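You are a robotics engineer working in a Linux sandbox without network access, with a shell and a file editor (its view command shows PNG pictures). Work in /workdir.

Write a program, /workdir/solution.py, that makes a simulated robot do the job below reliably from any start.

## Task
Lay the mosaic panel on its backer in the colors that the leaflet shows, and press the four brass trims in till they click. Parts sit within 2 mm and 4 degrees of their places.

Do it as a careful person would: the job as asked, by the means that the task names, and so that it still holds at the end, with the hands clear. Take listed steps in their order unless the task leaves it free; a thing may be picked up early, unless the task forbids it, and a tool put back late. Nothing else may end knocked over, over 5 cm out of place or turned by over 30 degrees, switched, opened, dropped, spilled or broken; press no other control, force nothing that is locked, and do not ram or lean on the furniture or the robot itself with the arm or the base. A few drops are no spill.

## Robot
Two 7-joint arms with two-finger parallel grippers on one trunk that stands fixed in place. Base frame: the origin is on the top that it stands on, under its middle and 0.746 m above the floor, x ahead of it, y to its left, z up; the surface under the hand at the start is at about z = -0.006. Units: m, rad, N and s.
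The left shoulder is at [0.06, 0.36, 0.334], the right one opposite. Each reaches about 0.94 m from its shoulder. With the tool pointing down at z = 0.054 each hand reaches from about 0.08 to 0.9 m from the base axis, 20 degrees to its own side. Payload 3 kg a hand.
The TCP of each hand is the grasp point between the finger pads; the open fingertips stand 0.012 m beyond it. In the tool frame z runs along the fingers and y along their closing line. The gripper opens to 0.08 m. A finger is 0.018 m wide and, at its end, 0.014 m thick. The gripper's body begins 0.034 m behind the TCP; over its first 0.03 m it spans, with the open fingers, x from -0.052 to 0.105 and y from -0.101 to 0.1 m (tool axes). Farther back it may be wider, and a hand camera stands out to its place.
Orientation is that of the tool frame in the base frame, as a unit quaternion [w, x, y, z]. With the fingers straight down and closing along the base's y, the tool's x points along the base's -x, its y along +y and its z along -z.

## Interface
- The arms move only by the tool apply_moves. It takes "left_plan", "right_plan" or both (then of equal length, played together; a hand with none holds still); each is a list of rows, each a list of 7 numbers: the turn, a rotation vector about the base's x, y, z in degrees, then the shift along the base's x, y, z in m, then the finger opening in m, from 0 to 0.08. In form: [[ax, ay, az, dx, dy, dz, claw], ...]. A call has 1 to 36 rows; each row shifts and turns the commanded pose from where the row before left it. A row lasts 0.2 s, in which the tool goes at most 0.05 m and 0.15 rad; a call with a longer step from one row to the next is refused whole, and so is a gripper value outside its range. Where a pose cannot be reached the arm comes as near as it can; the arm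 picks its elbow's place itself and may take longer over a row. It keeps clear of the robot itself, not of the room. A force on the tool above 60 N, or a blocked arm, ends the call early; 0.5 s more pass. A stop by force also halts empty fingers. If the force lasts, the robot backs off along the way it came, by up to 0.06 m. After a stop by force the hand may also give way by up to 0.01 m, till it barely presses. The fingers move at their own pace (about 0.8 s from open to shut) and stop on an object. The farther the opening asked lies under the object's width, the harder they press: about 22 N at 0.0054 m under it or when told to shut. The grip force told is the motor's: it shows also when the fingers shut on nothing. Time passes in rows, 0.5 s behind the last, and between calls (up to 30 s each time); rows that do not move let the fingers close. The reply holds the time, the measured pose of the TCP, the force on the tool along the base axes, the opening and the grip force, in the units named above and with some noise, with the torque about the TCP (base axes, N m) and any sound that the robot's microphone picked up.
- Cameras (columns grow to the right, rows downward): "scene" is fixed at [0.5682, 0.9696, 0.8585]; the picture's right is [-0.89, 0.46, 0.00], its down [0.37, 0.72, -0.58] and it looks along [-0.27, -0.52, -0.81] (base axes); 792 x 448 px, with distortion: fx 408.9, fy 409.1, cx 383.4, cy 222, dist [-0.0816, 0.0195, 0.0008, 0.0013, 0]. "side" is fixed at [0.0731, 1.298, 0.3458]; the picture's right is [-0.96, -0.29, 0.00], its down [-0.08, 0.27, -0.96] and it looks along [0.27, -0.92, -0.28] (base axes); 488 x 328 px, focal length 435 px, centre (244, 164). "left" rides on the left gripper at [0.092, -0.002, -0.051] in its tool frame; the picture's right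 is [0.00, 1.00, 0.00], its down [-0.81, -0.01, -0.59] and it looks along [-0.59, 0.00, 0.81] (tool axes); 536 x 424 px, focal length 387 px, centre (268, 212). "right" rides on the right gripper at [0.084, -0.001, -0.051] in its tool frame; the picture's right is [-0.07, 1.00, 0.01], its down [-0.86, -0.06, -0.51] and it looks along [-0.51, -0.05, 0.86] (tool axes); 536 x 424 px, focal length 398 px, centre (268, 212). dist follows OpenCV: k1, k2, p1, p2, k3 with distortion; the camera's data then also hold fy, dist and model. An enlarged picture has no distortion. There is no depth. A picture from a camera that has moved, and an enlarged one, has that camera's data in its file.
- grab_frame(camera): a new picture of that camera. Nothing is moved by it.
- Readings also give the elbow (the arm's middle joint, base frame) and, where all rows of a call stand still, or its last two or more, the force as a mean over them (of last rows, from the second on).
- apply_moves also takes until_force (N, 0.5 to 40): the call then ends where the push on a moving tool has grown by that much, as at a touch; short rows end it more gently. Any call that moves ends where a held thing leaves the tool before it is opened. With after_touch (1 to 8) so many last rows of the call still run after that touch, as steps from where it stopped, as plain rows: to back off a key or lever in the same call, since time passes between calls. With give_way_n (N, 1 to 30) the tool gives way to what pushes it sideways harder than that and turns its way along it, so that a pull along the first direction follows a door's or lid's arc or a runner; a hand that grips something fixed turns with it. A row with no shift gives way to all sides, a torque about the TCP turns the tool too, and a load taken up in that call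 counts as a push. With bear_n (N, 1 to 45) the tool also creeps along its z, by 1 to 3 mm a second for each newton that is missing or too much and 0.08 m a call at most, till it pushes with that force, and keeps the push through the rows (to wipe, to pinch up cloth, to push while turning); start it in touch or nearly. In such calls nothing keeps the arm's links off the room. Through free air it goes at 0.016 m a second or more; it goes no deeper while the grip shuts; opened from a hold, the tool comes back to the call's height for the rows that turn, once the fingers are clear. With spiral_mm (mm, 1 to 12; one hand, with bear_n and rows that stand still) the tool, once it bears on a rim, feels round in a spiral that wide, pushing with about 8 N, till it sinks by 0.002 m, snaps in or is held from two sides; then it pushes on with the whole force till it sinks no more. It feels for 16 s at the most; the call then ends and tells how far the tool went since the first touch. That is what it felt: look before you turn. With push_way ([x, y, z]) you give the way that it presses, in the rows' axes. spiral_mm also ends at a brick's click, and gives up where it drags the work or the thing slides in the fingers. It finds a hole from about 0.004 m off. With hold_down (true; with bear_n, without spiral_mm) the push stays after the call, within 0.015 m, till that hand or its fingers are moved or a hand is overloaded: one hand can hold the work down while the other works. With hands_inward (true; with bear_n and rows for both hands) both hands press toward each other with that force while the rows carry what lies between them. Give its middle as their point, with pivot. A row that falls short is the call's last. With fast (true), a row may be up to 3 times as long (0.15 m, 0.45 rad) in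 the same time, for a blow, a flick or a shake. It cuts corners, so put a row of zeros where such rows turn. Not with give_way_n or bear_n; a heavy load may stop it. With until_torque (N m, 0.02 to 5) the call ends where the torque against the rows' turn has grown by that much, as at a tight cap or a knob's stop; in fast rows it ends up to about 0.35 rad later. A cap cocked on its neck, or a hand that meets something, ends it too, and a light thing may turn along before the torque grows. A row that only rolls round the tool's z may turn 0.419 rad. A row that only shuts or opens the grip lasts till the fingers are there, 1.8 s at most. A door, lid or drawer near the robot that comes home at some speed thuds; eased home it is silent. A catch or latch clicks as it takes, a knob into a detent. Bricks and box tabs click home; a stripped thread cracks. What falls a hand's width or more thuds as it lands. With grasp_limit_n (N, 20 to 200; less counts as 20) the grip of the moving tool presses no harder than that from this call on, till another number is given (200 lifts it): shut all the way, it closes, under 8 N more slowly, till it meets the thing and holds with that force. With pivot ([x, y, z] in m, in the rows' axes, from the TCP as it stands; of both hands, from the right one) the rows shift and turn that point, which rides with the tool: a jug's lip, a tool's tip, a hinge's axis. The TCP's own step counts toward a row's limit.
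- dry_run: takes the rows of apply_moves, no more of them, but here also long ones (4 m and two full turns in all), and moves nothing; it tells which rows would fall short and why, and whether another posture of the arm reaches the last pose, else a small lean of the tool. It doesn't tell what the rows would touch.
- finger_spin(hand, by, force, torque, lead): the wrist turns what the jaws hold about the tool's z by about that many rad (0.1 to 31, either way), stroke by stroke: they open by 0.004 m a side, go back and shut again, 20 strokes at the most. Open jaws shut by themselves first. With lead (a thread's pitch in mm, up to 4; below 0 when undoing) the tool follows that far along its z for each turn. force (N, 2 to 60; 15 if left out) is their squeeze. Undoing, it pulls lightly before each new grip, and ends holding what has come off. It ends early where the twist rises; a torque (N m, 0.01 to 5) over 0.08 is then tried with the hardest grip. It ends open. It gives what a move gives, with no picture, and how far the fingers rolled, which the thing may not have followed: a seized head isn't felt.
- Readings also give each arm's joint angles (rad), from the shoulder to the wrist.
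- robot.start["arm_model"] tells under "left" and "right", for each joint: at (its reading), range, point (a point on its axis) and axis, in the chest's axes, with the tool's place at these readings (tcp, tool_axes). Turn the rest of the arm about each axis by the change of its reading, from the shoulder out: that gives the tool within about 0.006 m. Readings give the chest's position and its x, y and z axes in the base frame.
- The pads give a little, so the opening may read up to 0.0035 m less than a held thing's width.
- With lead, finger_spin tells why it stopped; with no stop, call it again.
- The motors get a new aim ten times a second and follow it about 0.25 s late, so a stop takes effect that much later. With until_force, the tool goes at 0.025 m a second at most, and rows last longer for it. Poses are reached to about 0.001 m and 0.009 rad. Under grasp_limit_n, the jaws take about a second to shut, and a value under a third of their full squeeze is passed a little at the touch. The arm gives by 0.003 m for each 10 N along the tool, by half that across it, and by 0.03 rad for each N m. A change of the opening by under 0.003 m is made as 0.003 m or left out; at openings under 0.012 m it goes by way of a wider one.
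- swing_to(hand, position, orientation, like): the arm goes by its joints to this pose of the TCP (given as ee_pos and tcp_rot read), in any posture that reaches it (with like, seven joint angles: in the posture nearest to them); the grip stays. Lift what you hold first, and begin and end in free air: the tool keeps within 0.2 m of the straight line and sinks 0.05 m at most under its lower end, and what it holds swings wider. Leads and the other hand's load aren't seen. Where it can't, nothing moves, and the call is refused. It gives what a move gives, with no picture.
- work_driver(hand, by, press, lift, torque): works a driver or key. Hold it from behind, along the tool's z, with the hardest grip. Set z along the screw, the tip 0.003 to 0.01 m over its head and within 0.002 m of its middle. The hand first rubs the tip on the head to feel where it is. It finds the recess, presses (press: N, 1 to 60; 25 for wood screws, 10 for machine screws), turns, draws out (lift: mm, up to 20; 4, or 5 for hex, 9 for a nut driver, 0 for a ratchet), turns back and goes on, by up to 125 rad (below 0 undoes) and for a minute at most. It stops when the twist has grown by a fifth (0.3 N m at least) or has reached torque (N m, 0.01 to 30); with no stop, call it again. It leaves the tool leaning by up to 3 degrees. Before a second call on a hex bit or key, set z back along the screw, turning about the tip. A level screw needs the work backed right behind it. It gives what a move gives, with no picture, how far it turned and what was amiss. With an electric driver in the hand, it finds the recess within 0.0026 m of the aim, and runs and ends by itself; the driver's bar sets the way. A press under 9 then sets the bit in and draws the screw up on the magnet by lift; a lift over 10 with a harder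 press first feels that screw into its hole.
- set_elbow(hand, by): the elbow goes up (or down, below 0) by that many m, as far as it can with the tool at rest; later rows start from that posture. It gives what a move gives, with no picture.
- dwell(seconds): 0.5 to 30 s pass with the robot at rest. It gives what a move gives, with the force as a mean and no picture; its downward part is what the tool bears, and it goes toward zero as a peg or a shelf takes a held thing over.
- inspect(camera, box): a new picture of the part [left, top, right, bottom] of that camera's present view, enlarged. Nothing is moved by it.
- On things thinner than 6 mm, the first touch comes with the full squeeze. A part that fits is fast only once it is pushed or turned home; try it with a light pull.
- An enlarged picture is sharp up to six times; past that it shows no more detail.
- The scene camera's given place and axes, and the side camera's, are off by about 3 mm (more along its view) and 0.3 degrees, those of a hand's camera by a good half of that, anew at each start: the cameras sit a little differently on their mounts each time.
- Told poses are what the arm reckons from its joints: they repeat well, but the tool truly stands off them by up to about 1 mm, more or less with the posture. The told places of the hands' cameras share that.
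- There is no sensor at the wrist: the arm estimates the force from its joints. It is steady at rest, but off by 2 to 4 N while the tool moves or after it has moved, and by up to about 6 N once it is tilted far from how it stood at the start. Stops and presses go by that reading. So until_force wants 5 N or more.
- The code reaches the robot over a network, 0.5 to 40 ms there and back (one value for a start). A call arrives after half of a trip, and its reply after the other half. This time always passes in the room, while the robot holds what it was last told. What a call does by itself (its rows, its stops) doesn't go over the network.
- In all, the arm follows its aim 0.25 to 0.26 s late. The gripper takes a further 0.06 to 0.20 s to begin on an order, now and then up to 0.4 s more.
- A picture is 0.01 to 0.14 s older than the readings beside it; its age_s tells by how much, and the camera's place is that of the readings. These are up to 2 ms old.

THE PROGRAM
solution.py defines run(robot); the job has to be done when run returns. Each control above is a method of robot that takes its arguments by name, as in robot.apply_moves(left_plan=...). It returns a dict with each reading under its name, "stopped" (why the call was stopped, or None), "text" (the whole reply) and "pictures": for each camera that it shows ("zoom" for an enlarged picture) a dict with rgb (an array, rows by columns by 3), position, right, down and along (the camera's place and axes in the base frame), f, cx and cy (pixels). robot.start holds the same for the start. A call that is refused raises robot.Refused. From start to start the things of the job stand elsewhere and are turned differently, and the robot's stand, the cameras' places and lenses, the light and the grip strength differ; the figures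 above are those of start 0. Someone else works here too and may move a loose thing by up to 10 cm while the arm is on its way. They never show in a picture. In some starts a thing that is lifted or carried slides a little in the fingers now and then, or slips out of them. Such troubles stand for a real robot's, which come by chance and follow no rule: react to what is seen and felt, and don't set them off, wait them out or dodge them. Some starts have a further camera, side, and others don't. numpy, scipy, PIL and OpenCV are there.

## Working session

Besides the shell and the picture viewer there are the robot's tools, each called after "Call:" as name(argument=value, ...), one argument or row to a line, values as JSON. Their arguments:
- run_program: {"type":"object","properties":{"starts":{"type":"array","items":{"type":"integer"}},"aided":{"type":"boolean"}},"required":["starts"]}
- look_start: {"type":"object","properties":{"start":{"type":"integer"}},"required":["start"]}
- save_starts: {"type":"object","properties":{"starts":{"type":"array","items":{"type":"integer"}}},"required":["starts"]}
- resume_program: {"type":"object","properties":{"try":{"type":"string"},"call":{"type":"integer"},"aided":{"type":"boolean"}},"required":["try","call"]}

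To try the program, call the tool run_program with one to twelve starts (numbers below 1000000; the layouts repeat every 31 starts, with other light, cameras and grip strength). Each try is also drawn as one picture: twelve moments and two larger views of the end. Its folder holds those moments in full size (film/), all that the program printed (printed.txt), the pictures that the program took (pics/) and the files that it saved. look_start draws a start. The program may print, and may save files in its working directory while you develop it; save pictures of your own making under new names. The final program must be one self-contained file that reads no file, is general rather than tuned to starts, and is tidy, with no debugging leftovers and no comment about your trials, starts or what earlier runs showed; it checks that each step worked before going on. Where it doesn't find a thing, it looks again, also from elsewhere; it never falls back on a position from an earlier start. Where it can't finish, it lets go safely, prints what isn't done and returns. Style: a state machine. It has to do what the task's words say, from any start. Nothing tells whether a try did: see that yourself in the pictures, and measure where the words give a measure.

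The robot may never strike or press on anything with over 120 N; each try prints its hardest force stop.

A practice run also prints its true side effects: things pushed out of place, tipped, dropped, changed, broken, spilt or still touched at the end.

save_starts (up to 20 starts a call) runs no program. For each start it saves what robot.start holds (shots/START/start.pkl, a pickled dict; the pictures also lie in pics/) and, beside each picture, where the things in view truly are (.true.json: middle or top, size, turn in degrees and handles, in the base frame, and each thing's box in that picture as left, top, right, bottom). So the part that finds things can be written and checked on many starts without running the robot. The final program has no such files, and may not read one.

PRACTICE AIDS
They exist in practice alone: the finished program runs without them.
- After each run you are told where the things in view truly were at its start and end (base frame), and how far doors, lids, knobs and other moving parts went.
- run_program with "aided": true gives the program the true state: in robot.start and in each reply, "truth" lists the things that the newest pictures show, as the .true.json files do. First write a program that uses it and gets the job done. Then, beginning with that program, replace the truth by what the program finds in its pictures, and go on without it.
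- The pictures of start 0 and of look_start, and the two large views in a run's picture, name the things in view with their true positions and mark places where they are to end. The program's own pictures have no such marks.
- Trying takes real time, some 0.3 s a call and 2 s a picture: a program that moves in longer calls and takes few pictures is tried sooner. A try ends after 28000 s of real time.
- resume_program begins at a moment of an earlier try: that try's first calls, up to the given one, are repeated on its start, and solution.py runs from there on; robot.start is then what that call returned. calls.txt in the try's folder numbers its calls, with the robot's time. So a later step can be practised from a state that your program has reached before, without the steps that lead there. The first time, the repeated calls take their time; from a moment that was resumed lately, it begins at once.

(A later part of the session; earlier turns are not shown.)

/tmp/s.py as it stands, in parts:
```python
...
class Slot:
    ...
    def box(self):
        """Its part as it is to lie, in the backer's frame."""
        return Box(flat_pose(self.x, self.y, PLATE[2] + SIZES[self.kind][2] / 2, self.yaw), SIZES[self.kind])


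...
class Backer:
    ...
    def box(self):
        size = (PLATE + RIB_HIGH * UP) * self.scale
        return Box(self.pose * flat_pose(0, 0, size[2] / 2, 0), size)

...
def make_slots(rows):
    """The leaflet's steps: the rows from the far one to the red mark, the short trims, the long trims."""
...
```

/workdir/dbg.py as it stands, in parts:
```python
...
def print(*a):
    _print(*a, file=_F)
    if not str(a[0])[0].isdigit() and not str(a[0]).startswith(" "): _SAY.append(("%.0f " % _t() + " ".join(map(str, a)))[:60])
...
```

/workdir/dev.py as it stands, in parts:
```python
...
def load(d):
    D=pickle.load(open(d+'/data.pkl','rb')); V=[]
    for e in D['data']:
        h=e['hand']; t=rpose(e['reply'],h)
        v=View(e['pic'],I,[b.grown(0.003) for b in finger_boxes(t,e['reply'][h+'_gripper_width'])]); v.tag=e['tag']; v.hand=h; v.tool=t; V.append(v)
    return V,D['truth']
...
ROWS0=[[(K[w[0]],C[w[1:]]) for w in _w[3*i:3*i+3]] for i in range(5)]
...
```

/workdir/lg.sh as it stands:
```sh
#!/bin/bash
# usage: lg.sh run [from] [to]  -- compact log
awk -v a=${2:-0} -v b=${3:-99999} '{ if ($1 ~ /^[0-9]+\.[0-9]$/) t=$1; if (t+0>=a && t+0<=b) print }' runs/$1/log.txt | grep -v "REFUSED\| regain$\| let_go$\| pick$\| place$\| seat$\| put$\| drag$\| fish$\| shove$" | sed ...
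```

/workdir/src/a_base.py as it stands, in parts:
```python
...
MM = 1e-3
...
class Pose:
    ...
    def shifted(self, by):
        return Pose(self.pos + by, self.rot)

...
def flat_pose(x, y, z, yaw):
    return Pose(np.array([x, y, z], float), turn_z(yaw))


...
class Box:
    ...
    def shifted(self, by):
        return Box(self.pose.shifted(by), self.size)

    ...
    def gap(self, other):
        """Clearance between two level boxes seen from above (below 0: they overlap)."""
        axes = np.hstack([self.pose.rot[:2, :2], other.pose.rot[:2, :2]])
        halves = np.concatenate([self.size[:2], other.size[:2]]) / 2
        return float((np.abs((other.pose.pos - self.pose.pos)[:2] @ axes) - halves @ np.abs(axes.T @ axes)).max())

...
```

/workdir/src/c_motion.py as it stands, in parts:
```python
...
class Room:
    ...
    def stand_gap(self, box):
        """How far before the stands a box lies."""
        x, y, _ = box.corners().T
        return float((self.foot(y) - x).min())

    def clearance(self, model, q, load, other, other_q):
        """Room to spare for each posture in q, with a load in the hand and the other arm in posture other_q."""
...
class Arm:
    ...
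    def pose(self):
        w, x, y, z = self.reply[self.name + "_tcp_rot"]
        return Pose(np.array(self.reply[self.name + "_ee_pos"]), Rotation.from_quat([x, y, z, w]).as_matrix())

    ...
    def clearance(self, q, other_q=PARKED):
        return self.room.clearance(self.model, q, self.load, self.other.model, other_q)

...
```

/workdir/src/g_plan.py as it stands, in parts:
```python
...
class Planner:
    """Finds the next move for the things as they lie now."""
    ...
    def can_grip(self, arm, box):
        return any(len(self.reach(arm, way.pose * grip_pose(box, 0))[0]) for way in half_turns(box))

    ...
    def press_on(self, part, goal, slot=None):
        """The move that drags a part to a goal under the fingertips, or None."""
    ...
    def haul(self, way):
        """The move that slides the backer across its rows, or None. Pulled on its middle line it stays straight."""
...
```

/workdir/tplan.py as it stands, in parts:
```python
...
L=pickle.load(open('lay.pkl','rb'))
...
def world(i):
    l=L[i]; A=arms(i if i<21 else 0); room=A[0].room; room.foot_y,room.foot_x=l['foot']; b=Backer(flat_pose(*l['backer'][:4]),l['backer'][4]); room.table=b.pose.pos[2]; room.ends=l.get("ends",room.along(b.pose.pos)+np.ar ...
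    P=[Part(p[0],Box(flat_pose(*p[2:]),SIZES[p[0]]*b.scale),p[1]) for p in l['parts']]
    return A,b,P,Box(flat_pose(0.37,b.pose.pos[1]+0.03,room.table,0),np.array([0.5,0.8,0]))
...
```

```bash
cd /workdir && cat > t80.py <<'E'
from tplan import *
def stuck(d,i):
    L[i]=l=pickle.load(open(f'runs/{d}/stuck.pkl','rb')); A,b,P,bench=world(i); S=make_slots(ROWS0)
    for s,f in zip(S,l['filled']): s.filled=f
    return A,b,S,P,bench
if __name__=='__main__':
    A,b,P,bench=world(28); S=make_slots(ROWS0)
    for s in S: s.filled=True
    c=Backer(flat_pose(0.321,-0.058,b.pose.pos[2],np.radians(-91)),b.scale)
    print('28',A[0].room.stand_gap(b.box),[bool(Planner(A,c,S,[],bench).haul(w)) for w in (0.042,0.035,0.025,0.015)])
    A,b,S,P,bench=stuck('044_start21',21); pl=Planner(A,b,S,P,bench)
    p=next(p for p in P if p.colour=='green' and p.kind=='long tile')
    print(p.box.pose.pos,'stand',A[0].room.stand_gap(p.box),'backer',p.box.gap(b.box))
    for d in ([0,0,0],[0,0.1,0],[0,0.15,0]):
        g=p.box.shifted(np.array(d)); m=pl.press_on(p,g); print(d,m and (m.arm.name,np.degrees(m.grip.tilt),m.opening),[pl.can_grip(a,g) for a in A])
E
python t80.py; sed -n 217,226p runs/044_start21/log.txt | cut -c1-100;  grep -B4 "^drag: there is no free" runs/044_start21/log.txt | sed 's/array(//; s/  */ /g' | cut -c1-130
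```

```text
28 0.0089797603729031 [True, True, True, True]
[ 0.4414  0.4344 -0.0027] stand 0.02275617193200402 backer 0.005202589336053512
[0, 0, 0] ('left', np.float64(0.0), 0.0) [False, False]
[0, 0.1, 0] ('left', np.float64(0.0), 0.0) [False, False]
[0, 0.15, 0] ('left', np.float64(18.000000000000007), 0.0) [False, False]
 811.1 CHOOSE left pick green long tile of step 5 long tile [0.394 0.514] [-0.087 -0.11 ] lean 0 cos
 811.1 pick
    #91 box 0.94 d [ 0.1  0.2 -0. ] [-0.  -0.   1.2]
    touch -0.4 over table, 5.6 over lowest
    width -1.3
 822.7 place
    REFUSED left [0.307 0.404 0.064] [ 0.33  0.28 -0.69  2.69 -2.49 -0.29  0.58] it found no way the
    heard None | stopped stopped (left hand): the held thing left the tool; the commanded pose 
place: stopped (left hand): the held thing left the tool; the commanded pose is now the measured one
 826.5 let_go
 REFUSED right [0.313 0.316 0.274] [ 1.41 0.54 -0.15 1.52 -0.41 1. -1.64] it found no way there; nothing moved
 REFUSED right [0.313 0.316 0.274] [ 1.41 0.54 -0.15 1.52 -0.41 1. -1.64] it found no way there; nothing moved
 REFUSED right [0.313 0.316 0.274] [ 1.41 0.54 -0.15 1.52 -0.41 1. -1.64] it found no way there; nothing moved
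 REFUSED right [0.313 0.316 0.274] [ 1.41 0.54 -0.15 1.52 -0.41 1. -1.64] it found no way there; nothing moved
drag: there is no free way for the arm
--
 REFUSED right [0.296 0.316 0.274] [ 0.93 0.58 0.51 1.51 -0.78 1.14 -1.44] it found no way there; nothing moved
 REFUSED right [0.296 0.316 0.274] [ 0.93 0.58 0.51 1.51 -0.78 1.14 -1.44] it found no way there; nothing moved
 REFUSED right [0.296 0.316 0.274] [ 0.93 0.58 0.51 1.51 -0.78 1.14 -1.44] it found no way there; nothing moved
 REFUSED right [0.296 0.316 0.274] [ 0.93 0.58 0.51 1.51 -0.78 1.14 -1.44] it found no way there; nothing moved
drag: there is no free way for the arm
```

```bash
cd /workdir && cat > t81.py <<'E'
from tplan import *
A,b,P,bench=world(29); a=A[0]
for e in pickle.load(open('runs/044_start29/sw.pkl','rb')):
    if 560<e['t']<576:
        print('%.1f'%e['t'],e['hand'],np.round(e['position'],3),np.round(e['like'],2),'q1' in e and e['q1'].round(2), 'q1' in e and (a.clearance(e['q1'])/MM).round(0),(a.clearance(e['like'])/MM).round(0),'blocked' in e.get('text',''))
E
python t81.py; awk '$2>566 && $2<577' runs/044_start29/calls.txt | cut -c1-100; ./lg.sh 044_start29 575 640; grep -l "arm was blocked" runs/0[34]*/log.txt
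```

```text
560.2 right [ 0.597 -0.449  0.387] [-0.36 -0.05  0.2   1.98 -0.02  1.21 -1.37] [-0.37 -0.04  0.21  1.98 -0.02  1.21 -1.37] [72.] [72.] False
563.1 right [ 0.194 -0.841  0.447] [-1.3  -0.2   0.    2.    0.    1.34 -1.3 ] [-1.25 -0.2  -0.04  2.   -0.01  1.34 -1.29] [171.] [174.] False
566.1 left [0.406 0.598 0.238] [-0.48 -0.15 -0.06  2.47 -0.21  1.02 -0.78] [-0.47 -0.14 -0.07  2.47 -0.21  1.02 -0.78] [42.] [43.] False
568.1 left [0.308 0.33  0.09 ] [ 0.3  -0.09 -0.08  2.94 -0.42  0.7  -0.27] [ 0.25 -0.09 -0.03  2.94 -0.41  0.7  -0.27] [66.] [65.] False
570.7 left [0.294 0.4   0.084] [ 0.48  0.08 -0.99  2.88 -2.26 -0.18  0.05] [ 0.48  0.07 -1.    2.88 -2.25 -0.18  0.03] [9.] [11.] False
574.1 left [0.277 0.369 0.036] [-0.47  0.21  0.03  2.94 -1.89  0.01 -0.2 ] [ 0.44  0.09 -0.95  2.9  -2.18 -0.17 -0.04] [5.] [1.] True
393 566.1 s swing_to
394 568.1 s swing_to
395 570.0 s swing_to
396 570.7 s apply_moves
397 570.7 s grab_frame
398 574.1 s swing_to
399 575.2 s swing_to
400 576.1 s apply_moves
401 576.8 s apply_moves
 #50 backer 0.87 d [ 0.1 -0.2 -0. ] 0.09 deg
 #53 stray white 75 0.96 ([0.277, 0.369, 0.006]), 'yaw 86 tilt 1 h 10')
 true [0.277 0.369 0.005] -95.0 0
 606.4 CHOOSE left pick white medium tile of step 4 medium tile [0.277 0.369] [ 0.072 -0.327] lean 0 cost 2.7 cpu 0.1
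 #54 box 0.96 d [1.9 0.4 0. ] [-0. 0. 0.5]
 touch -0.2 over table, 5.8 over lowest
 width -1.3
 #55 box 0.72 d [0.4 0. 0.1] [ 0. -0. 0.]
 #55 backer 0.83 d [-0.1 -0. 0.1] 0.16 deg
 touch 22.1 over table, 10.1 over lowest
runs/037_start14/log.txt
runs/044_start29/log.txt
```

```bash
cd /workdir && ls && wc -l src/*.py && cat build.sh && cat t80.py && cat tplan.py
```

```text
am.py
build.sh
cal.pkl
dbg.py
dbg_side.py
dev.py
dims.py
dims2.py
dryq.pkl
ed.py
endm.py
ex1.py
ex10.py
ex11.py
ex12.py
ex2.py
ex3.py
ex4.py
ex5.py
ex6.py
ex7.py
ex8.py
ex9.py
good_042.py
lay.pkl
lg.sh
lib0.py
log.txt
m1.png
m2.png
mklay.py
mock.py
mont.py
o1.txt
o2.txt
o30.txt
o42.pkl
o59.pkl
o60_0.pkl
o60_1.pkl
o65.pkl
o67.pkl
o71.pkl
o76.pkl
ov.py
ov0.png
ov1.png
ov2.png
ov2.py
ov3.png
pics
places.pkl
probe17.py
runs
shots
showd.py
solution.py
src
start0
t1.py
t10.py
t11.py
t12.py
t13.py
t14.py
t15.py
t16.py
t17.py
t18.py
t19.py
t2.py
t20.py
t21.py
t22.py
t23.py
t24.py
t25.py
t26.py
t27.py
t28.py
t29.py
t3.py
t30.py
t31.py
t32.py
t33.py
t34.py
t35.py
t36.py
t37.py
t38.py
t39.py
t4.py
t40.py
t41.py
t42.py
t43.py
t44.py
t45.py
t46.py
t47.py
t48.py
t49.py
t5.py
t50.py
t51.py
t52.py
t53.py
t54.py
t55.py
t56.py
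t57.py
t58.py
t59.py
t6.py
t60.py
t61.py
t62.py
t63.py
t64.py
t65.py
t66.py
t67.py
t68.py
t69.py
t7.py
t70.py
t71.py
t72.py
t73.py
t74.py
t75.py
t76.py
t77.py
t78.py
t79.py
t8.py
t80.py
t81.py
t9.py
tdraw.py
tplan.py
ways.pkl
   153 src/a_base.py
   118 src/b_kin.py
   332 src/c_motion.py
   126 src/d_kit.py
   380 src/e_vision.py
   208 src/f_find.py
   325 src/g_plan.py
   544 src/h_job.py
  2186 total
#!/bin/bash
# usage: build.sh [drop rate] [stop]
cd /workdir; cat src/*.py dbg.py | sed "s/^_DROP = .*/_DROP = ${1:-0.0}/; s/^_STOP = .*/_STOP = ${2:-25}/" > solution.py; python -c "import solution"; python -m pyflakes solution.py 2>/dev/null | head
from tplan import *
def stuck(d,i):
    L[i]=l=pickle.load(open(f'runs/{d}/stuck.pkl','rb')); A,b,P,bench=world(i); S=make_slots(ROWS0)
    for s,f in zip(S,l['filled']): s.filled=f
    return A,b,S,P,bench
if __name__=='__main__':
    A,b,P,bench=world(28); S=make_slots(ROWS0)
    for s in S: s.filled=True
    c=Backer(flat_pose(0.321,-0.058,b.pose.pos[2],np.radians(-91)),b.scale)
    print('28',A[0].room.stand_gap(b.box),[bool(Planner(A,c,S,[],bench).haul(w)) for w in (0.042,0.035,0.025,0.015)])
    A,b,S,P,bench=stuck('044_start21',21); pl=Planner(A,b,S,P,bench)
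    p=next(p for p in P if p.colour=='green' and p.kind=='long tile')
    print(p.box.pose.pos,'stand',A[0].room.stand_gap(p.box),'backer',p.box.gap(b.box))
    for d in ([0,0,0],[0,0.1,0],[0,0.15,0]):
        g=p.box.shifted(np.array(d)); m=pl.press_on(p,g); print(d,m and (m.arm.name,np.degrees(m.grip.tilt),m.opening),[pl.can_grip(a,g) for a in A])
from dev import *
L=pickle.load(open('lay.pkl','rb'))
for f in sorted(glob.glob('runs/*/lay.pkl')): L[int(f.split('start')[1].split('/')[0])%31]=pickle.load(open(f,'rb'))
def world(i):
    l=L[i]; A=arms(i if i<21 else 0); room=A[0].room; room.foot_y,room.foot_x=l['foot']; b=Backer(flat_pose(*l['backer'][:4]),l['backer'][4]); room.table=b.pose.pos[2]; room.ends=l.get("ends",room.along(b.pose.pos)+np.array([-0.465,0.58]))
    P=[Part(p[0],Box(flat_pose(*p[2:]),SIZES[p[0]]*b.scale),p[1]) for p in l['parts']]
    return A,b,P,Box(flat_pose(0.37,b.pose.pos[1]+0.03,room.table,0),np.array([0.5,0.8,0]))
def sim(A,b,P,bench,verbose=True):
    S=make_slots(ROWS0); b0=b; n=0; T=time.time()
    for k in range(70):
        o=[s for s in S if not s.filled]
        if not o: break
        t=time.time()
        try: m=Planner(A,b,S,P,bench).next_move([s for s in o if s.step==o[0].step])
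        except Setback as e: print('  FAIL',[str(s) for s in o if s.step==o[0].step],e,'%.1fs'%(time.time()-t)); break
        box=m.part.box if m.part else b.box
        if not m.slot:
            n+=1
            if verbose and (not m.part or len(sys.argv)==2): print('  step',o[0].step,m.arm.name,'drag' if m.drags else 'carry',m.part and (m.part.colour+' '+m.part.kind),box.pose.pos[:2].round(3),(m.goal.pose.pos-box.pose.pos)[:2].round(3),m.grip.pos[:2].round(3),'lean %.0f cost %.1f'%(np.degrees(m.grip.tilt),m.cost))
        if m.slot: m.slot.filled=True; P.remove(m.part)
        elif m.part: m.part.box=m.goal
        else: b=Backer(b.pose.shifted(m.goal.pose.pos-box.pose.pos),b.scale)
    sl=b0.pose.to_local(b.pose.pos)[1]; print('  slid %.3f'%sl,[(m:=Planner(A,b,S,P,bench).haul(-sh*sl)) and '%.2f/%.0f'%(m.grip.pos[1],np.degrees(m.grip.tilt)) for sh in (.85,.7,.5)],end='')
    print('  extra',n,'left',len(o),'%.0fs'%(time.time()-T))
if __name__=='__main__':
  for i in (map(int,sys.argv[1:]) if sys.argv[1:] else sorted(L)):
    w=world(i); print(i,w[1].pose.pos,'gap %.3f'%w[0][0].room.stand_gap(w[1].box),len(w[2])); sim(*w)
```

```bash
cd /workdir && cat src/g_plan.py
```

```text
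# --------------------------------------------------------------------------
# Planning: which part goes in next, and what has to be moved for it
# --------------------------------------------------------------------------

SPACING = 24 * MM                 # round a part that is put down
LAG = 7 * MM                      # the backer follows the fingers that slide it within so much
LEANS = np.radians([0, -20, 18, -28])
ALL_ROUND = np.radians(np.arange(0, 360, 45))
SIDEWAYS = np.radians([90, -90])
STAND_OFF = flat_pose(0, 0, -0.045, 0)            # from here a hand reaches for a part that the other one holds
TIPPING = np.radians(29)          # a tile that leans this far on its edge falls onto its face


@dataclass(frozen=True, eq=False)
class Move:
    """An arm takes a part to a goal on the table or in a slot, or drags a part or (with no part) the backer."""
    arm: Arm
    part: Part | None
    grip: Pose                    # the tool in the frame of the thing's box
    goal: Box
    start: np.ndarray             # the posture over the thing
    end: np.ndarray               # the posture over the goal
    cost: float
    slot: Slot | None = None
    drags: bool = False
    opening: float = 0.0          # of the fingers while they drag
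    tips: bool = False            # the part is tipped over at the goal
    then: "Move | None" = None    # the other arm takes the part over at the goal


def grip_pose(box, yaw, lean=0.0, along=0.0, side=0):
    """The tool in a box's frame, with the fingertips at the box's top. With a side, only one open finger is there."""
    tips = tool_pose([along, 0, (box.size[2] + FINGER_WIDE * abs(np.sin(lean))) / 2], yaw, lean)
    return tips.nudged([0, 0, 0, -0.09 * side, 0, 0]) * flat_pose(0, side * (FULL_OPEN + FINGER_THICK) / 2, -TIP, 0)


def square_grips(box, along=0.0):
    return [grip_pose(box, yaw, along=along) for yaw in (0, np.pi)]


def grip_span(box, grip):
    return float(np.abs(grip.rot[:, 1]) @ box.size)


def finger_room(box, grip):
    """The patch of table that the open fingers need."""
    size = np.array([FINGER_WIDE + 0.04 * np.sin(grip.tilt), grip_span(box, grip) + 2 * (PLAY + FINGER_THICK), 0])
    return Box(box.pose * flat_pose(*grip.pos, grip.yaw), size).grown(1.5 * MM)


def half_turns(box):
    return [box, Box(box.pose * flat_pose(0, 0, 0, np.pi), box.size)]


def sweep(box, goal):
    way = goal.pose.pos - box.pose.pos
    count = int(np.linalg.norm(way) / 0.01) + 1
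    return [box.shifted(way * step / count) for step in range(1, count + 1)]


def meets(box, others, margin=0.0):
    return any(box.gap(other) < margin for other in others
               if math.dist(box.pose.pos[:2], other.pose.pos[:2]) < box.radius + other.radius + 2 * margin)


def easiest(moves):
    return min(filter(None, moves), key=lambda move: move.cost, default=None)


class Planner:
    """Finds the next move for the things as they lie now."""

    def __init__(self, arms, backer, slots, parts, bench):
        self.arms, self.backer, self.slots, self.parts, self.bench = arms, backer, slots, parts, bench
        self.room = arms[0].room
        self.known = {}

    def reach(self, arm, tool):
        """The postures from which an arm can come down to a pose, and their strain."""
        key = (arm, *np.round(tool.pos, 3), *np.round(tool.rot, 2).flat)
            self.known[key] = arm.postures([tool.raised(-4 * MM), tool.raised(HOVER)], MM)

    def can_grip(self, arm, box):
        return any(len(self.reach(arm, way.pose * grip_pose(box, 0))[0]) for way in half_turns(box))

    def layers(self, slot, backer):
        """The arms that can lay a part into the slot."""
        return [arm for arm in self.arms if self.can_grip(arm, backer.seat(slot))]

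    def link(self, arm, part, grip, goal, **more):
        """The move that brings a part or the backer to a goal in the easiest postures, or None."""
        pose = (part or self.backer).box.pose
        starts, start_strain = self.reach(arm, (Pose(pose.pos, goal.pose.rot) if more.get("drags") else pose) * grip)
        ends, end_strain = self.reach(arm, goal.pose * grip) if len(starts) else (starts, start_strain)
        if not len(ends):
            return None
        apart = np.abs(starts[:, None] - ends).max(2)
        cost = (start_strain + 0.2 * np.abs(starts - arm.joints).max(1))[:, None] + end_strain + 0.6 * apart
        i, j = np.unravel_index(cost.argmin(), cost.shape)
        if more.get("drags") and (apart[i, j] > 0.9 or arm.clearance(np.linspace(starts[i], ends[j], 9)).min() < 0):
            return None
        return Move(arm, part, grip, goal, starts[i], ends[j], cost[i, j], **more)

    def links(self, arms, part, grips, goals, **more):
        return filter(None, (self.link(arm, part, grip, goal, **more)
                             for goal in goals for arm in arms for grip in grips))

    def best(self, part, grips, goals, **more):
        return easiest(self.links(self.arms, part, grips, goals, **more))

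    def others(self, part):
        return [self.backer.box] + [other.box for other in self.parts if other is not part]

    def next_move(self, slots):
        """The next move toward filling one of these slots."""
        ready = [slot for slot in slots if self.layers(slot, self.backer)]
        if not ready:
            return self.first_step(lambda: self.slides(slots))
        pairs = [(part, slot) for slot in ready for part in self.parts if part.fits(slot)]
        if not pairs:
            raise Setback(f"no {ready[0]} is to be seen")
        moves = [self.best(part, square_grips(part.box), half_turns(self.backer.seat(slot)), slot=slot)
                 for part, slot in pairs if not meets(finger_room(part.box, grip_pose(part.box, 0)), self.others(part))]
        return easiest(moves) or self.first_step(
            lambda: (way for part, slot in pairs for way in self.shifts(part, self.layers(slot, self.backer), [])))

    # Parts that have fallen onto other things

    def hold(self, part, grip):
        """How far the open fingers get down beside a part, from its top."""
        solids = self.others(part) + self.backer.laid(self.slots)
        pads = finger_boxes(part.box.pose * grip, grip_span(part.box, grip) + 2 * PLAY)[:2]
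        return min(pad.bottom - max([self.room.table] + [box.top for box in solids if box.gap(pad) < PLAY])
                   for pad in pads)

    def rescues(self, part, slots):
        """What can be done with a stray part, the best first: nudge it home, right it, lift it off, or shove it."""
        box, flat = part.box, part.box.levelled()
        if part.upside_down:
            yield self.hand_over(part, 2) or self.hand_over(part, 1)
            return
        for slot in filter(part.fits, slots):
            for seat in half_turns(self.backer.seat(slot)):
                if np.abs(seat.corners() - box.corners()).max() < 5.5 * MM and not part.on_side:
                    yield self.press_on(part, seat, slot)
        if part.on_side and box.bottom < self.room.table + MM:
            yield easiest(itertools.islice(self.tippings(part), 12)) if part.kind in TILES else self.hand_over(part, 1)
        lifts = (move for hold in (5, 3, 1.8) for move, _ in self.carries(part, self.arms, [], hold * MM))
        yield next(lifts, None)
        in_a_pocket = self.backer.box.contains(box.corners() + 2 * MM * UP).sum() == 4
        ways = [] if in_a_pocket else 14 * MM * np.vstack([flat.pose.rot.T[:2], -flat.pose.rot.T[:2]])
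        for way in sorted(ways, key=lambda way: way @ box.pose.rot[:, 2]):
            yield self.press_on(part, flat.shifted(way))

    def tippings(self, part):
        """Moves that stand a tile where the hand has room to tip it over, toward the y of the goal."""
        tall = [box for box in self.others(part) if box.top > self.room.table + 12 * MM]
        for spot in self.spots(part, [], part.box.size):
            for goal in half_turns(spot):
                if meets(Box(goal.pose * flat_pose(0, 0.1, 0, 0), np.array([0.09, 0.08, 0])), tall):
                    continue
                for move in self.links(self.arms, part, square_grips(part.box), [goal], tips=True):
                    tipped = (goal.pose.nudged([0, 0.02, 0, -TIPPING, 0, 0]) * move.grip).raised(HOVER)
                    if move.arm.posture(tipped, move.end) is not None:
                        yield move

    def hand_over(self, trim, count):
        """The move that rolls a trim by quarter turns, or None.

        For each of them, one hand holds it up and the other takes it by its other two faces.
        """
        meeting = 0.3, np.clip(self.bench.pose.pos[1], -0.16, 0.16), self.room.table + 0.18
        spots = itertools.islice(self.spots(trim, [], (trim.box.rolled(1) if count % 2 else trim.box).size), 0, 90, 9)
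        goals = [way for spot in spots for way in half_turns(spot)]

        def can_meet(give, take):
            ready = take.arm.posture(take.part.box.pose * take.grip * STAND_OFF, take.start)
            return ready is not None and take.arm.clearance([ready, take.start], give.end).min() > 0

        def passes(arms, part, along, side, left):
            grips = [grip for grip in square_grips(part.box, along) if self.hold(part, grip) > 5 * MM]
            ways = [Box(flat_pose(*meeting, heading).nudged([0, 0, 0, side * np.pi / 4, 0, 0]), part.box.size)
                    for heading in ALL_ROUND]
            for give in sorted(self.links(arms, part, grips, ways if left else goals), key=lambda move: move.cost):
                if not left:
                    yield give
                    continue
                takes = passes([give.arm.other], replace(part, box=give.goal.rolled(-side)), -along, side, left - 1)
                if take := next((take for take in takes if can_meet(give, take)), None):
                    yield replace(give, then=take, cost=give.cost + take.cost)

        return easiest(move for along, side in itertools.product((-0.042, 0.042), (-1, 1))
                       for move in itertools.islice(passes(self.arms, trim, along, side, count), 4))

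    # Making room. A way is a move with the patches of table that have to be free for it.

    def first_step(self, ways):
        """The first move of the least blocked way. As a last resort, what is dragged pushes the blockers along."""
        for spare in range(5):
            if move := self.unblock(ways(), spare, [], []):
                return move
        for move, _ in ways():
            if move.drags:
                return move
        raise Setback("there is no room to get at the next part or its place")

    def blockers(self, part, patches):
        return tuple(other for other in self.parts if other is not part and meets(other.box, patches))

    def unblock(self, ways, spare, keep_free, waiting):
        """The first move of the first of the ways for which no more than spare other parts have to be moved."""
        tried = set()
        for move, patches in ways:
            blockers = self.blockers(move.part, patches)
            if not blockers:
                return move
            if len(blockers) <= spare and blockers not in tried and not set(blockers) & set(waiting):
                tried.add(blockers)
                steps = [self.unblock(self.shifts(part, self.arms, keep_free + patches), spare - len(blockers),
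                                      keep_free + patches, [*waiting, move.part]) for part in blockers]
                if all(steps):
                    return steps[0]
        return None

    def shifts(self, part, takers, keep_free):
        """Ways to bring a part to where one of the takers can grip it squarely."""
        yield from self.carries(part, takers, keep_free)
        yield from self.drags(part, takers, keep_free)
        for crowd in (1, 2):
            yield from itertools.islice(self.carries(part, takers, keep_free, crowd=crowd), 3)

    def spots(self, part, keep_free, size, crowd=0):
        """Places on the table for a part, as boxes of that size, the nearest first; crowd other parts lie there now."""
        points = grid(self.bench.pose, *self.bench.size[:2] / 2, 0.02).reshape(-1, 3)
        fixed = [self.backer.box] + [Box(flat_pose(*arm.model.shoulder, 0), np.full(3, 0.17)) for arm in self.arms]
        for point in sorted(points, key=lambda point: np.linalg.norm(point - part.box.pose.pos)):
            for yaw in (0, np.pi / 2):
                box = Box(Pose(point + size[2] / 2 * UP, turn_z(self.backer.pose.yaw + yaw)), size)
                inside = np.abs(self.bench.pose.to_local(box.corners()))[:, :2] < self.bench.size[:2] / 2
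                if (inside.all() and self.room.stand_gap(box) > 0.05 and self.room.inside(box.corners()).min() > 0.08
                        and not meets(box, fixed, SPACING) and not meets(box, keep_free, 6 * MM)
                        and len(self.blockers(part, [box.grown(SPACING)])) == crowd):
                    yield box

    def resting_places(self, arm):
        """Free spots where an arm can lay down what it holds, each with the posture over it."""
        held = Part("", Box(arm.pose * arm.load.pose, arm.load.size))
        for spot in self.spots(held, [], held.box.size):
            for goal in half_turns(spot):
                for q in arm.postures([(goal.pose * arm.load.pose.inverse()).raised(by) for by in (0, HOVER)])[0][:1]:
                    yield goal, q

    def carries(self, part, takers, keep_free, hold=0.0, crowd=0):
        box = part.box
        alongs = np.array([0, 0.5, -0.5, 1, -1]) * (box.size[0] / 2 - 0.012)
        spots = None
        for lean, along in itertools.product(LEANS, alongs):
            by_the_ends = along == 0 and box.size[0] + 2 * PLAY < FULL_OPEN
            for yaw in (0, np.pi / 2) if by_the_ends else (0,):
                grips = [grip_pose(box, way, lean, along) for way in (yaw, yaw + np.pi)]
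                patches = [finger_room(box, grip) for grip in grips]
                hindered = self.hold(part, grips[0]) < hold if part.stray else meets(self.backer.box, patches)
                if hindered or not self.best(part, grips, [box]):
                    continue
                spots = spots or list(self.spots(part, keep_free, box.size, crowd))
                moves = (self.best(part, grips, half_turns(spot)) for spot in spots
                         if any(self.can_grip(arm, spot) for arm in takers))
                if move := easiest(itertools.islice(filter(None, moves), 8)):
                    yield move, [*patches, move.goal.grown(SPACING)]

    def press_on(self, part, goal, slot=None):
        """The move that drags a part to a goal under the fingertips, or None."""
        for side, along, lean in [*itertools.product((0, 1, -1), (0, 0.3, -0.3), LEANS),
                                  *itertools.product((1, -1), (0.38, -0.38), np.radians([-28, -35]))]:
            grips = [grip_pose(goal, yaw, lean, along * goal.size[0], side) for yaw in ALL_ROUND]
            if move := self.best(part, grips, [goal], slot=slot, drags=True, opening=abs(side) * FULL_OPEN):
                return move
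        return None

    def drags(self, part, takers, keep_free):
        box = part.box
        outside = max(0.0, self.bench.gap(Box(box.pose, 0 * UP)))
        for distance, heading in itertools.product((0.012, 0.025, 0.04, 0.06, 0.09, 0.12, 0.16, 0.2), ALL_ROUND):
            goal = box.shifted(distance * turn_z(box.pose.yaw + heading)[:, 0])
            patches = [*sweep(box, goal), finger_room(goal, grip_pose(goal, 0)).grown(4 * MM)]
            if (meets(self.backer.box, patches, 2 * MM) or meets(goal, keep_free, 6 * MM)
                    or self.room.stand_gap(goal) < 0.02 or self.bench.gap(Box(goal.pose, 0 * UP)) > outside):
                continue
            arms = takers if any(self.can_grip(arm, box) for arm in takers) else self.arms
            if any(self.can_grip(arm, goal) for arm in arms) and (move := self.press_on(part, goal)):
                yield move, patches

    def footholds(self, side):
        """Points of the backer from which the fingertips cannot slip far toward that side.

        In an empty pocket a rib stops them, in an empty channel the tiles, and on the outer row a trim.
        """
        for slot in self.slots:
            leeway = SIZES[slot.kind][0] / 2 - FINGER_THICK - 2 * PLAY
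            if slot.kind in TILES and not slot.filled:
                yield np.clip(0, slot.x - leeway, slot.x + leeway) * self.backer.scale, slot.y * self.backer.scale
            elif slot.kind == "long trim" and slot.filled == (slot.y * side > 0):
                yield 0, np.sign(slot.y) * FIELD[1] / 2 * self.backer.scale - side * (FINGER_WIDE / 2 + MM)

    def haul(self, way):
        """The move that slides the backer across its rows, or None. Pulled on its middle line it stays straight."""
        goal, side, moves = self.backer.changed([0, way, 0, 0, 0]).box, np.sign(way), []
        for (x, y), lean in itertools.product(self.footholds(side), (0, -0.13, 0.13)):
            grips = [grip_pose(goal, yaw, lean).shifted([x, y, 0]) for yaw in SIDEWAYS]
            if move := self.best(None, grips, [goal], drags=True):
                moves.append(replace(move, cost=move.cost + 8 * abs(lean) + 100 * abs(x) - 8 * side * y))
        return easiest(moves)

    def slides(self, slots):
        """Ways to slide the backer so that the hand has room over the slots: over all, else over one."""
        for enough, far, side in itertools.product((all, any), np.arange(1, 8) * 0.01, (-1, 1)):
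            stops = [self.backer.changed([0, side * (far + more), 0, 0, 0]) for more in (0, LAG)]
            if (self.room.stand_gap(stops[1].box) > min(5 * MM, self.room.stand_gap(self.backer.box))
                    and enough(all(self.layers(slot, stop) for stop in stops) for slot in slots)
                    and (move := self.haul(side * (far + LAG)))):
                yield move, [patch.grown(2 * MM) for patch in sweep(self.backer.box, move.goal)]
```

```bash
cd /workdir && cat src/h_job.py | sed -n 1,290p
```

```text
# --------------------------------------------------------------------------
# The job
# --------------------------------------------------------------------------

STEEP = np.radians(-25)           # with this lean a hand's camera looks nearly straight down
GAUGE_VIEWS = ((90, 0, 0.24), (90, -25, 0.17), (180, 0, 0.26), (-90, 0, 0.16), (-90, -25, 0.27),
               (-135, 0, 0.3), (-110, 10, 0.24), (135, 0, 0.3))     # yaw, lean, distance
TILE_GRIP, TRIM_GRIP = 3.5 * MM, 4.5 * MM         # how far down its sides the fingers hold a part
FAIR_FIT, GOOD_FIT = 0.5, 0.67
MOST_SETBACKS, MOST_MOVES = 14, 40                # with no slot filled in between
MOST_TRIES = 5                                    # at a stray part that does not move


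class Job:
    """The state machine. Each state is a method that returns the next state.

    clear > find > scout > gauge > survey > choose, and from there:
        pick > place > seat or latch > choose         lays a tile or a trim
        pick > put > choose, or drag > choose         makes room
        fish > put, or shove                          rescues a part that has fallen onto something
        fish > tip_over, or fish > hand_over > put    rights a part that has fallen onto its side
        inspect > finish                              when all slots are filled
    A Setback in any state leads to let_go > regain > search > choose.
    """

    def __init__(self, robot):
        self.robot, self.room = robot, Room()
        self.arms = left, right = [Arm(robot, name, self.room) for name in HANDS]
        left.other, right.other = right, left
        self.backer = self.bench = self.mat_tint = self.move = None
        self.slots, self.parts = [], []
        self.suspect = []                         # places where a missing part may lie
        self.rescued = []                         # places where a stray part was tackled
        self.slid = 0.0                           # how far the robot has slid the backer across its rows
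        self.least_fit = GOOD_FIT                 # asked of the backer, whose ribs show less as it fills
        self.setbacks = self.moves = 0
        self.surveyed = self.inspected = False

    def run(self):
        state = self.clear
        while state:
            try:
                state = state()
            except (Setback, self.robot.Refused) as trouble:
                print(f"{state.__name__}: {trouble}")
                self.setbacks += 1
                state = self.let_go

    # Looking

    def look(self, point, distance, yaws, leans, arm=None, near=None):
        """A view of a point from the handiest of the given sides."""
        options = []
        for one, yaw, (rank, lean) in itertools.product([arm] if arm else self.arms, yaws, enumerate(leans)):
            for q, strain in zip(*one.vantage(np.asarray(point, float), distance, yaw, lean)):
                way = np.abs(q - one.joints).max() if near is None else 4 * np.abs(q - near).max()
                options.append((strain + 0.3 * way + 0.6 * rank, one, q))
        if not options:
            raise OutOfReach("no camera can be brought there")
        _, arm, q = min(options, key=lambda option: option[0])
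        arm.go(q)
        return arm.snap()

    def look_closely(self, point, distance, *how):
        """A view from that distance or, where the hand has no room, from farther off."""
        for far in (distance, distance + 0.07):
            with suppress(OutOfReach):
                return self.look(point, far, *how)
        return self.look(point, 0.45, *how)

    def scan(self, ys):
        """Views from high above along the table; after each setback they are taken from a little elsewhere."""
        dx, dy = 0.04 * np.sin(2.4 * self.setbacks), 0.08 * np.sin(1.3 * self.setbacks)
        for arm in self.arms:
            arm.set_fingers(FULL_OPEN)
        for y in ys:
            with suppress(OutOfReach):
                yield self.look([0.3 + dx, y + dy, self.room.table], 0.46, SIDEWAYS, [STEEP, 0])

    def circle(self, point, distance):
        """Views of a point from three sides."""
        for arm in self.arms:
            arm.set_fingers(FULL_OPEN)
        for yaw in np.radians([75, 180, -75]) + 0.4 * np.sin(2.4 * self.setbacks):
            with suppress(OutOfReach):
                yield self.look_closely(point, distance, yaw + np.radians([0, -30, 30]), [STEEP / 4, -STEEP / 3, STEEP])

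    def grey(self, view):
        """How the backer's grey looks in a view."""
        return mat_colour(view, self.backer) / self.mat_tint

    def sizes(self, kinds):
        return {kind: SIZES[kind] * self.backer.scale for kind in kinds}

    def open_slots(self):
        return [slot for slot in self.slots if not slot.filled]

    def planner(self):
        return Planner(self.arms, self.backer, self.slots, self.parts, self.bench)

    def missing(self):
        """The kinds and colours of which fewer loose parts are known than are needed."""
        return list(Counter((slot.kind, slot.colour) for slot in self.open_slots())
                    - Counter((part.kind, part.colour) for part in self.parts))

    def track_backer(self, arm=None):
        """Look at the whole backer and bring its pose up to date."""
        view = self.look(self.backer.box.pose.pos, 0.36, ALL_ROUND, [STEEP, 0], arm)
        backer, score = follow_backer(view, self.backer, self.slots)
        if score < self.least_fit:
            raise Setback("the backer is not where it was")
        self.backer, self.least_fit = backer, np.clip(score - 0.08, FAIR_FIT, GOOD_FIT)

    def track_part(self, part, arm, near):
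        """Look at a part from close by and bring its pose up to date."""
        box = part.box
        leans = [*np.roll([STEEP, 0], self.setbacks + (part.kind in TILES)), -STEEP]
        distance = 0.09 + 1.2 * box.size[0] + 0.025 * (self.setbacks % 4)
        view = self.look_closely(box.pose.pos, distance, box.pose.yaw + ALL_ROUND, leans, arm, near)
        found = find_parts(view, {part.kind: box.size}, box.pose.pos - box.size[2] / 2 * UP, box.size[0] / 2 + 0.04,
                           self.grey(view), lambda other: np.linalg.norm(other.pose.pos - box.pose.pos) < 0.02, 0.45)
        if not found or colour_gap(found[0].tint, TINTS[part.colour]) > 0.35:
            raise Setback(f"the {part.colour} {part.kind} is not where it was")
        part.box = found[0].box
        return float(np.abs(part.box.pose.pos - box.pose.pos).max())

    # States: getting to know the table

    def clear(self):
        """Lift both hands over the leaflet stands and take them aside."""
        for arm in self.arms:
            arm.rise(max(0.0, 0.36 - arm.pose.pos[2]))
        for arm in self.arms:
            arm.park()
        return self.find

    def find(self):
        """Search the table for the backer, outward from its last place or from the middle."""
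        first = self.backer.pose.pos[1] if self.backer else 0.05
        scales = [self.backer.scale] if self.bench else np.arange(0.84, 1.17, 0.015)
        for view in self.scan(first + 0.14 * np.array([0, -1, 1, 2, 3, -2, -3, 4, -4, 5, -5])):
            if backer := find_backer(view, self.room.table, scales, self.slots):
                self.backer = backer
                if self.bench:
                    self.least_fit = FAIR_FIT
                    self.track_backer()
                    return self.search
                self.mat_tint = mat_colour(view, backer) / view.usual_colour(backer.face())
                return self.scout
        raise Setback("the backer is nowhere to be seen")

    def scout(self):
        """See where the leaflet stands begin, and read the leaflet."""
        y = self.backer.pose.pos[1]
        views = list(self.scan(y + np.linspace(0.36, -0.36, 5)))
        self.room.foot_y, self.room.foot_x = find_stands(views, self.backer)
        self.room.ends = find_ends(views, self.backer, self.room)
        readings = [rows for view in views for rows in read_leaflet(view)]
        for at in y + np.array([-0.2, -0.1, 0.1, 0.3, -0.4]):
            rows = max(readings, key=readings.count, default=None)
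            if readings.count(rows) > 1:
                self.slots = make_slots(rows)
                return self.gauge
            readings += read_leaflet(self.look([self.room.foot(at), at, 0.05], 0.38, ALL_ROUND[3:6], [0]))
        raise Setback("the leaflet cannot be read")

    def gauge(self):
        """Measure the backer's size and height, and how the cameras truly sit on the hands."""
        first, second = sorted(self.arms, key=lambda arm: np.linalg.norm(arm.model.shoulder - self.backer.pose.pos))
        views = list(itertools.islice(self.gauge_views(first), 5))
        _, backer = calibrate(views, self.backer, (0.02, 0.02, 0.05, 0.03))
        crest = backer.to_world([0, ROW_PITCH / 2, PLATE[2] + RIB_HIGH])
        error = self.feel(first, crest, backer.pose.yaw + np.delete(ALL_ROUND, [0, 4]), 12 * MM)
        first.rise(0.04)
        if abs(error) > 5 * MM:
            raise Setback("the backer is not at the height at which it was seen")
        first.mount, self.backer = calibrate(views, backer.changed([0, 0, error, 0, 0]), (0.02, 0.3 * MM, 0.05, 0.03))
        self.room.table = self.backer.pose.pos[2]
        views = list(itertools.islice(self.gauge_views(second), 5))
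        if len(views) > 2:
            second.mount, _ = calibrate(views, self.backer, (0.7 * MM, 0.5 * MM, 0.003, 0.001))
        self.bench = Box(flat_pose(0.37, self.backer.pose.pos[1] + 0.03, self.room.table, 0), np.array([0.5, 0.8, 0]))
        return self.survey

    def gauge_views(self, arm):
        """One arm's views of the backer from many sides; where its middle is too far off, of its nearer end."""
        middle = self.backer.box.pose.pos
        nearer = np.array([0, np.sign(arm.model.shoulder[1] - middle[1]), 0])
        for yaw, lean, distance in GAUGE_VIEWS:
            for by in (0, 0.06, 0.12):
                with suppress(OutOfReach):
                    yield self.look(middle + by * nearer, distance, np.radians([yaw]), np.radians([lean]), arm)
                    break

    def feel(self, arm, point, yaws, depth):
        """Touch down on a point with the shut fingers; gives how much higher than the point they stop."""
        poses = [tool_pose(point + TIP * UP, yaw) for yaw in yaws]
        q, strain = map(np.concatenate, zip(*(arm.postures([pose, pose.raised(HOVER)]) for pose in poses)))
        if not len(q):
            raise OutOfReach("the hand has no room there")
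        arm.set_fingers(0)
        arm.go(q[np.argmin(strain + 0.3 * np.abs(q - arm.joints).max(1))])
        return arm.touch(point[2] - depth) - point[2]

    def survey(self):
        """Find a loose part on the table for each open slot."""
        slots, backer, table, y = self.open_slots(), self.backer, self.room.table, self.bench.pose.pos[1]
        sizes = self.sizes({slot.kind for slot in slots})

        def on_table(box):
            return (box.gap(backer.box) > -4 * MM and self.room.stand_gap(box) > -0.015
                    and self.room.inside(box.pose.pos) > -0.06)

        sightings = []
        for stations in (np.linspace(-0.39, 0.36, 6), np.linspace(0.44, -0.46, 7)):
            for view in self.scan(y + stations):
                sightings += find_parts(view, sizes, aim_point(view, table), 0.33, self.grey(view), on_table)
            self.parts = merge_parts(sightings, slots)
            if not self.missing():
                break
        self.surveyed = True
        beside = [[dx, dy, 0] for dy in (0.2, 0.36, -0.25, -0.4) for dx in (0.04, -0.14)]
        self.suspect = [*backer.to_world([[-0.06, 0, 0], [0.06, 0, 0]]), *self.bench.pose.to_world(beside)]
        return self.search

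    def search(self):
        """Look closely at the next suspect place for parts that are missing."""
        missing = self.missing()
        if not missing or not self.suspect:
            return self.choose
        place, sizes = np.append(self.suspect.pop(0)[:2], self.room.table), self.sizes(SIZES)
        radius = 0.1 + max(sizes[kind][0] for kind, _ in missing) / 2
        views = list(self.circle(place, 0.12 + radius))
        for kind, colour in missing if len(views) > 1 else []:
            seats = [self.backer.seat(slot) for slot in self.open_slots() if (slot.kind, slot.colour) == (kind, colour)]
            box, score = find_stray(views, list(map(self.grey, views)), sizes[kind], colour, place, radius,
                                    seats, self.may_lie)
            if score > 0.62:
                self.parts.append(fallen_part(kind, colour, box, self.room.table))
        return self.search

    def may_lie(self, box, slack):
        """Whether a missing part can lie like this."""
        solids = [self.backer.box.shifted(-RIB_HIGH * UP), *self.backer.laid(self.slots)]
        solids += [part.box for part in self.parts]
        return (self.room.stand_gap(box) > -0.015 and self.tries_at(box) < MOST_TRIES
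                and can_rest(box, solids, self.room.table, slack))

    def tries_at(self, box):
        return sum(np.linalg.norm(place - box.pose.pos) < 5 * MM for place in self.rescued)

    def choose(self):
        """Decide on the next move: the leaflet's steps go in their order, then the backer goes back to its place."""
        planner = self.planner()
        slots = [slot for slot in self.open_slots() if slot.step == self.open_slots()[0].step]
        self.move, self.moves = None, self.moves + 1
        if self.moves > MOST_MOVES:
            return self.finish
        for part in self.parts:
            if part.stray:
                self.rescued.append(part.box.pose.pos)
                moves = itertools.cycle(filter(None, planner.rescues(part, slots)))
                self.move = next(itertools.islice(moves, self.tries_at(part.box) - 1, None), None)
                if not self.move:
                    self.parts.remove(part)
                    raise Setback(f"the fallen {part.kind} is out of reach")
                return self.shove if self.move.drags else self.fish
        if slots and not self.surveyed and (self.missing() or self.setbacks > 1):
            return self.survey
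        if slots:
            self.move = planner.next_move(slots)
        elif abs(self.slid) > 0.03:
            self.move = next(filter(None, (planner.haul(-share * self.slid) for share in (0.85, 0.7, 0.5, 0.3))), None)
        if not self.move:
            return self.finish if self.inspected else self.inspect
        return self.drag if self.move.drags else self.pick

    # States: moving things

    def pick(self):
        """Grip the chosen part and lift it."""
        move, arm, part = self.move, self.move.arm, self.move.part
        planned = part.box
        arm.set_fingers(grip_span(planned, move.grip) + 2 * PLAY)
        if self.track_part(part, arm, move.start) > 4 * MM:
            return self.choose
        box = part.box = min(half_turns(part.box), key=lambda way: abs(wrap(way.pose.yaw - planned.pose.yaw)))
        arm.aim((box.pose * move.grip).raised(HOVER), move.start)
        floor = arm.touch(box.bottom - 6 * MM)
        if floor > box.bottom + 3 * MM + FINGER_WIDE / 2 * np.sin(move.grip.tilt):
```

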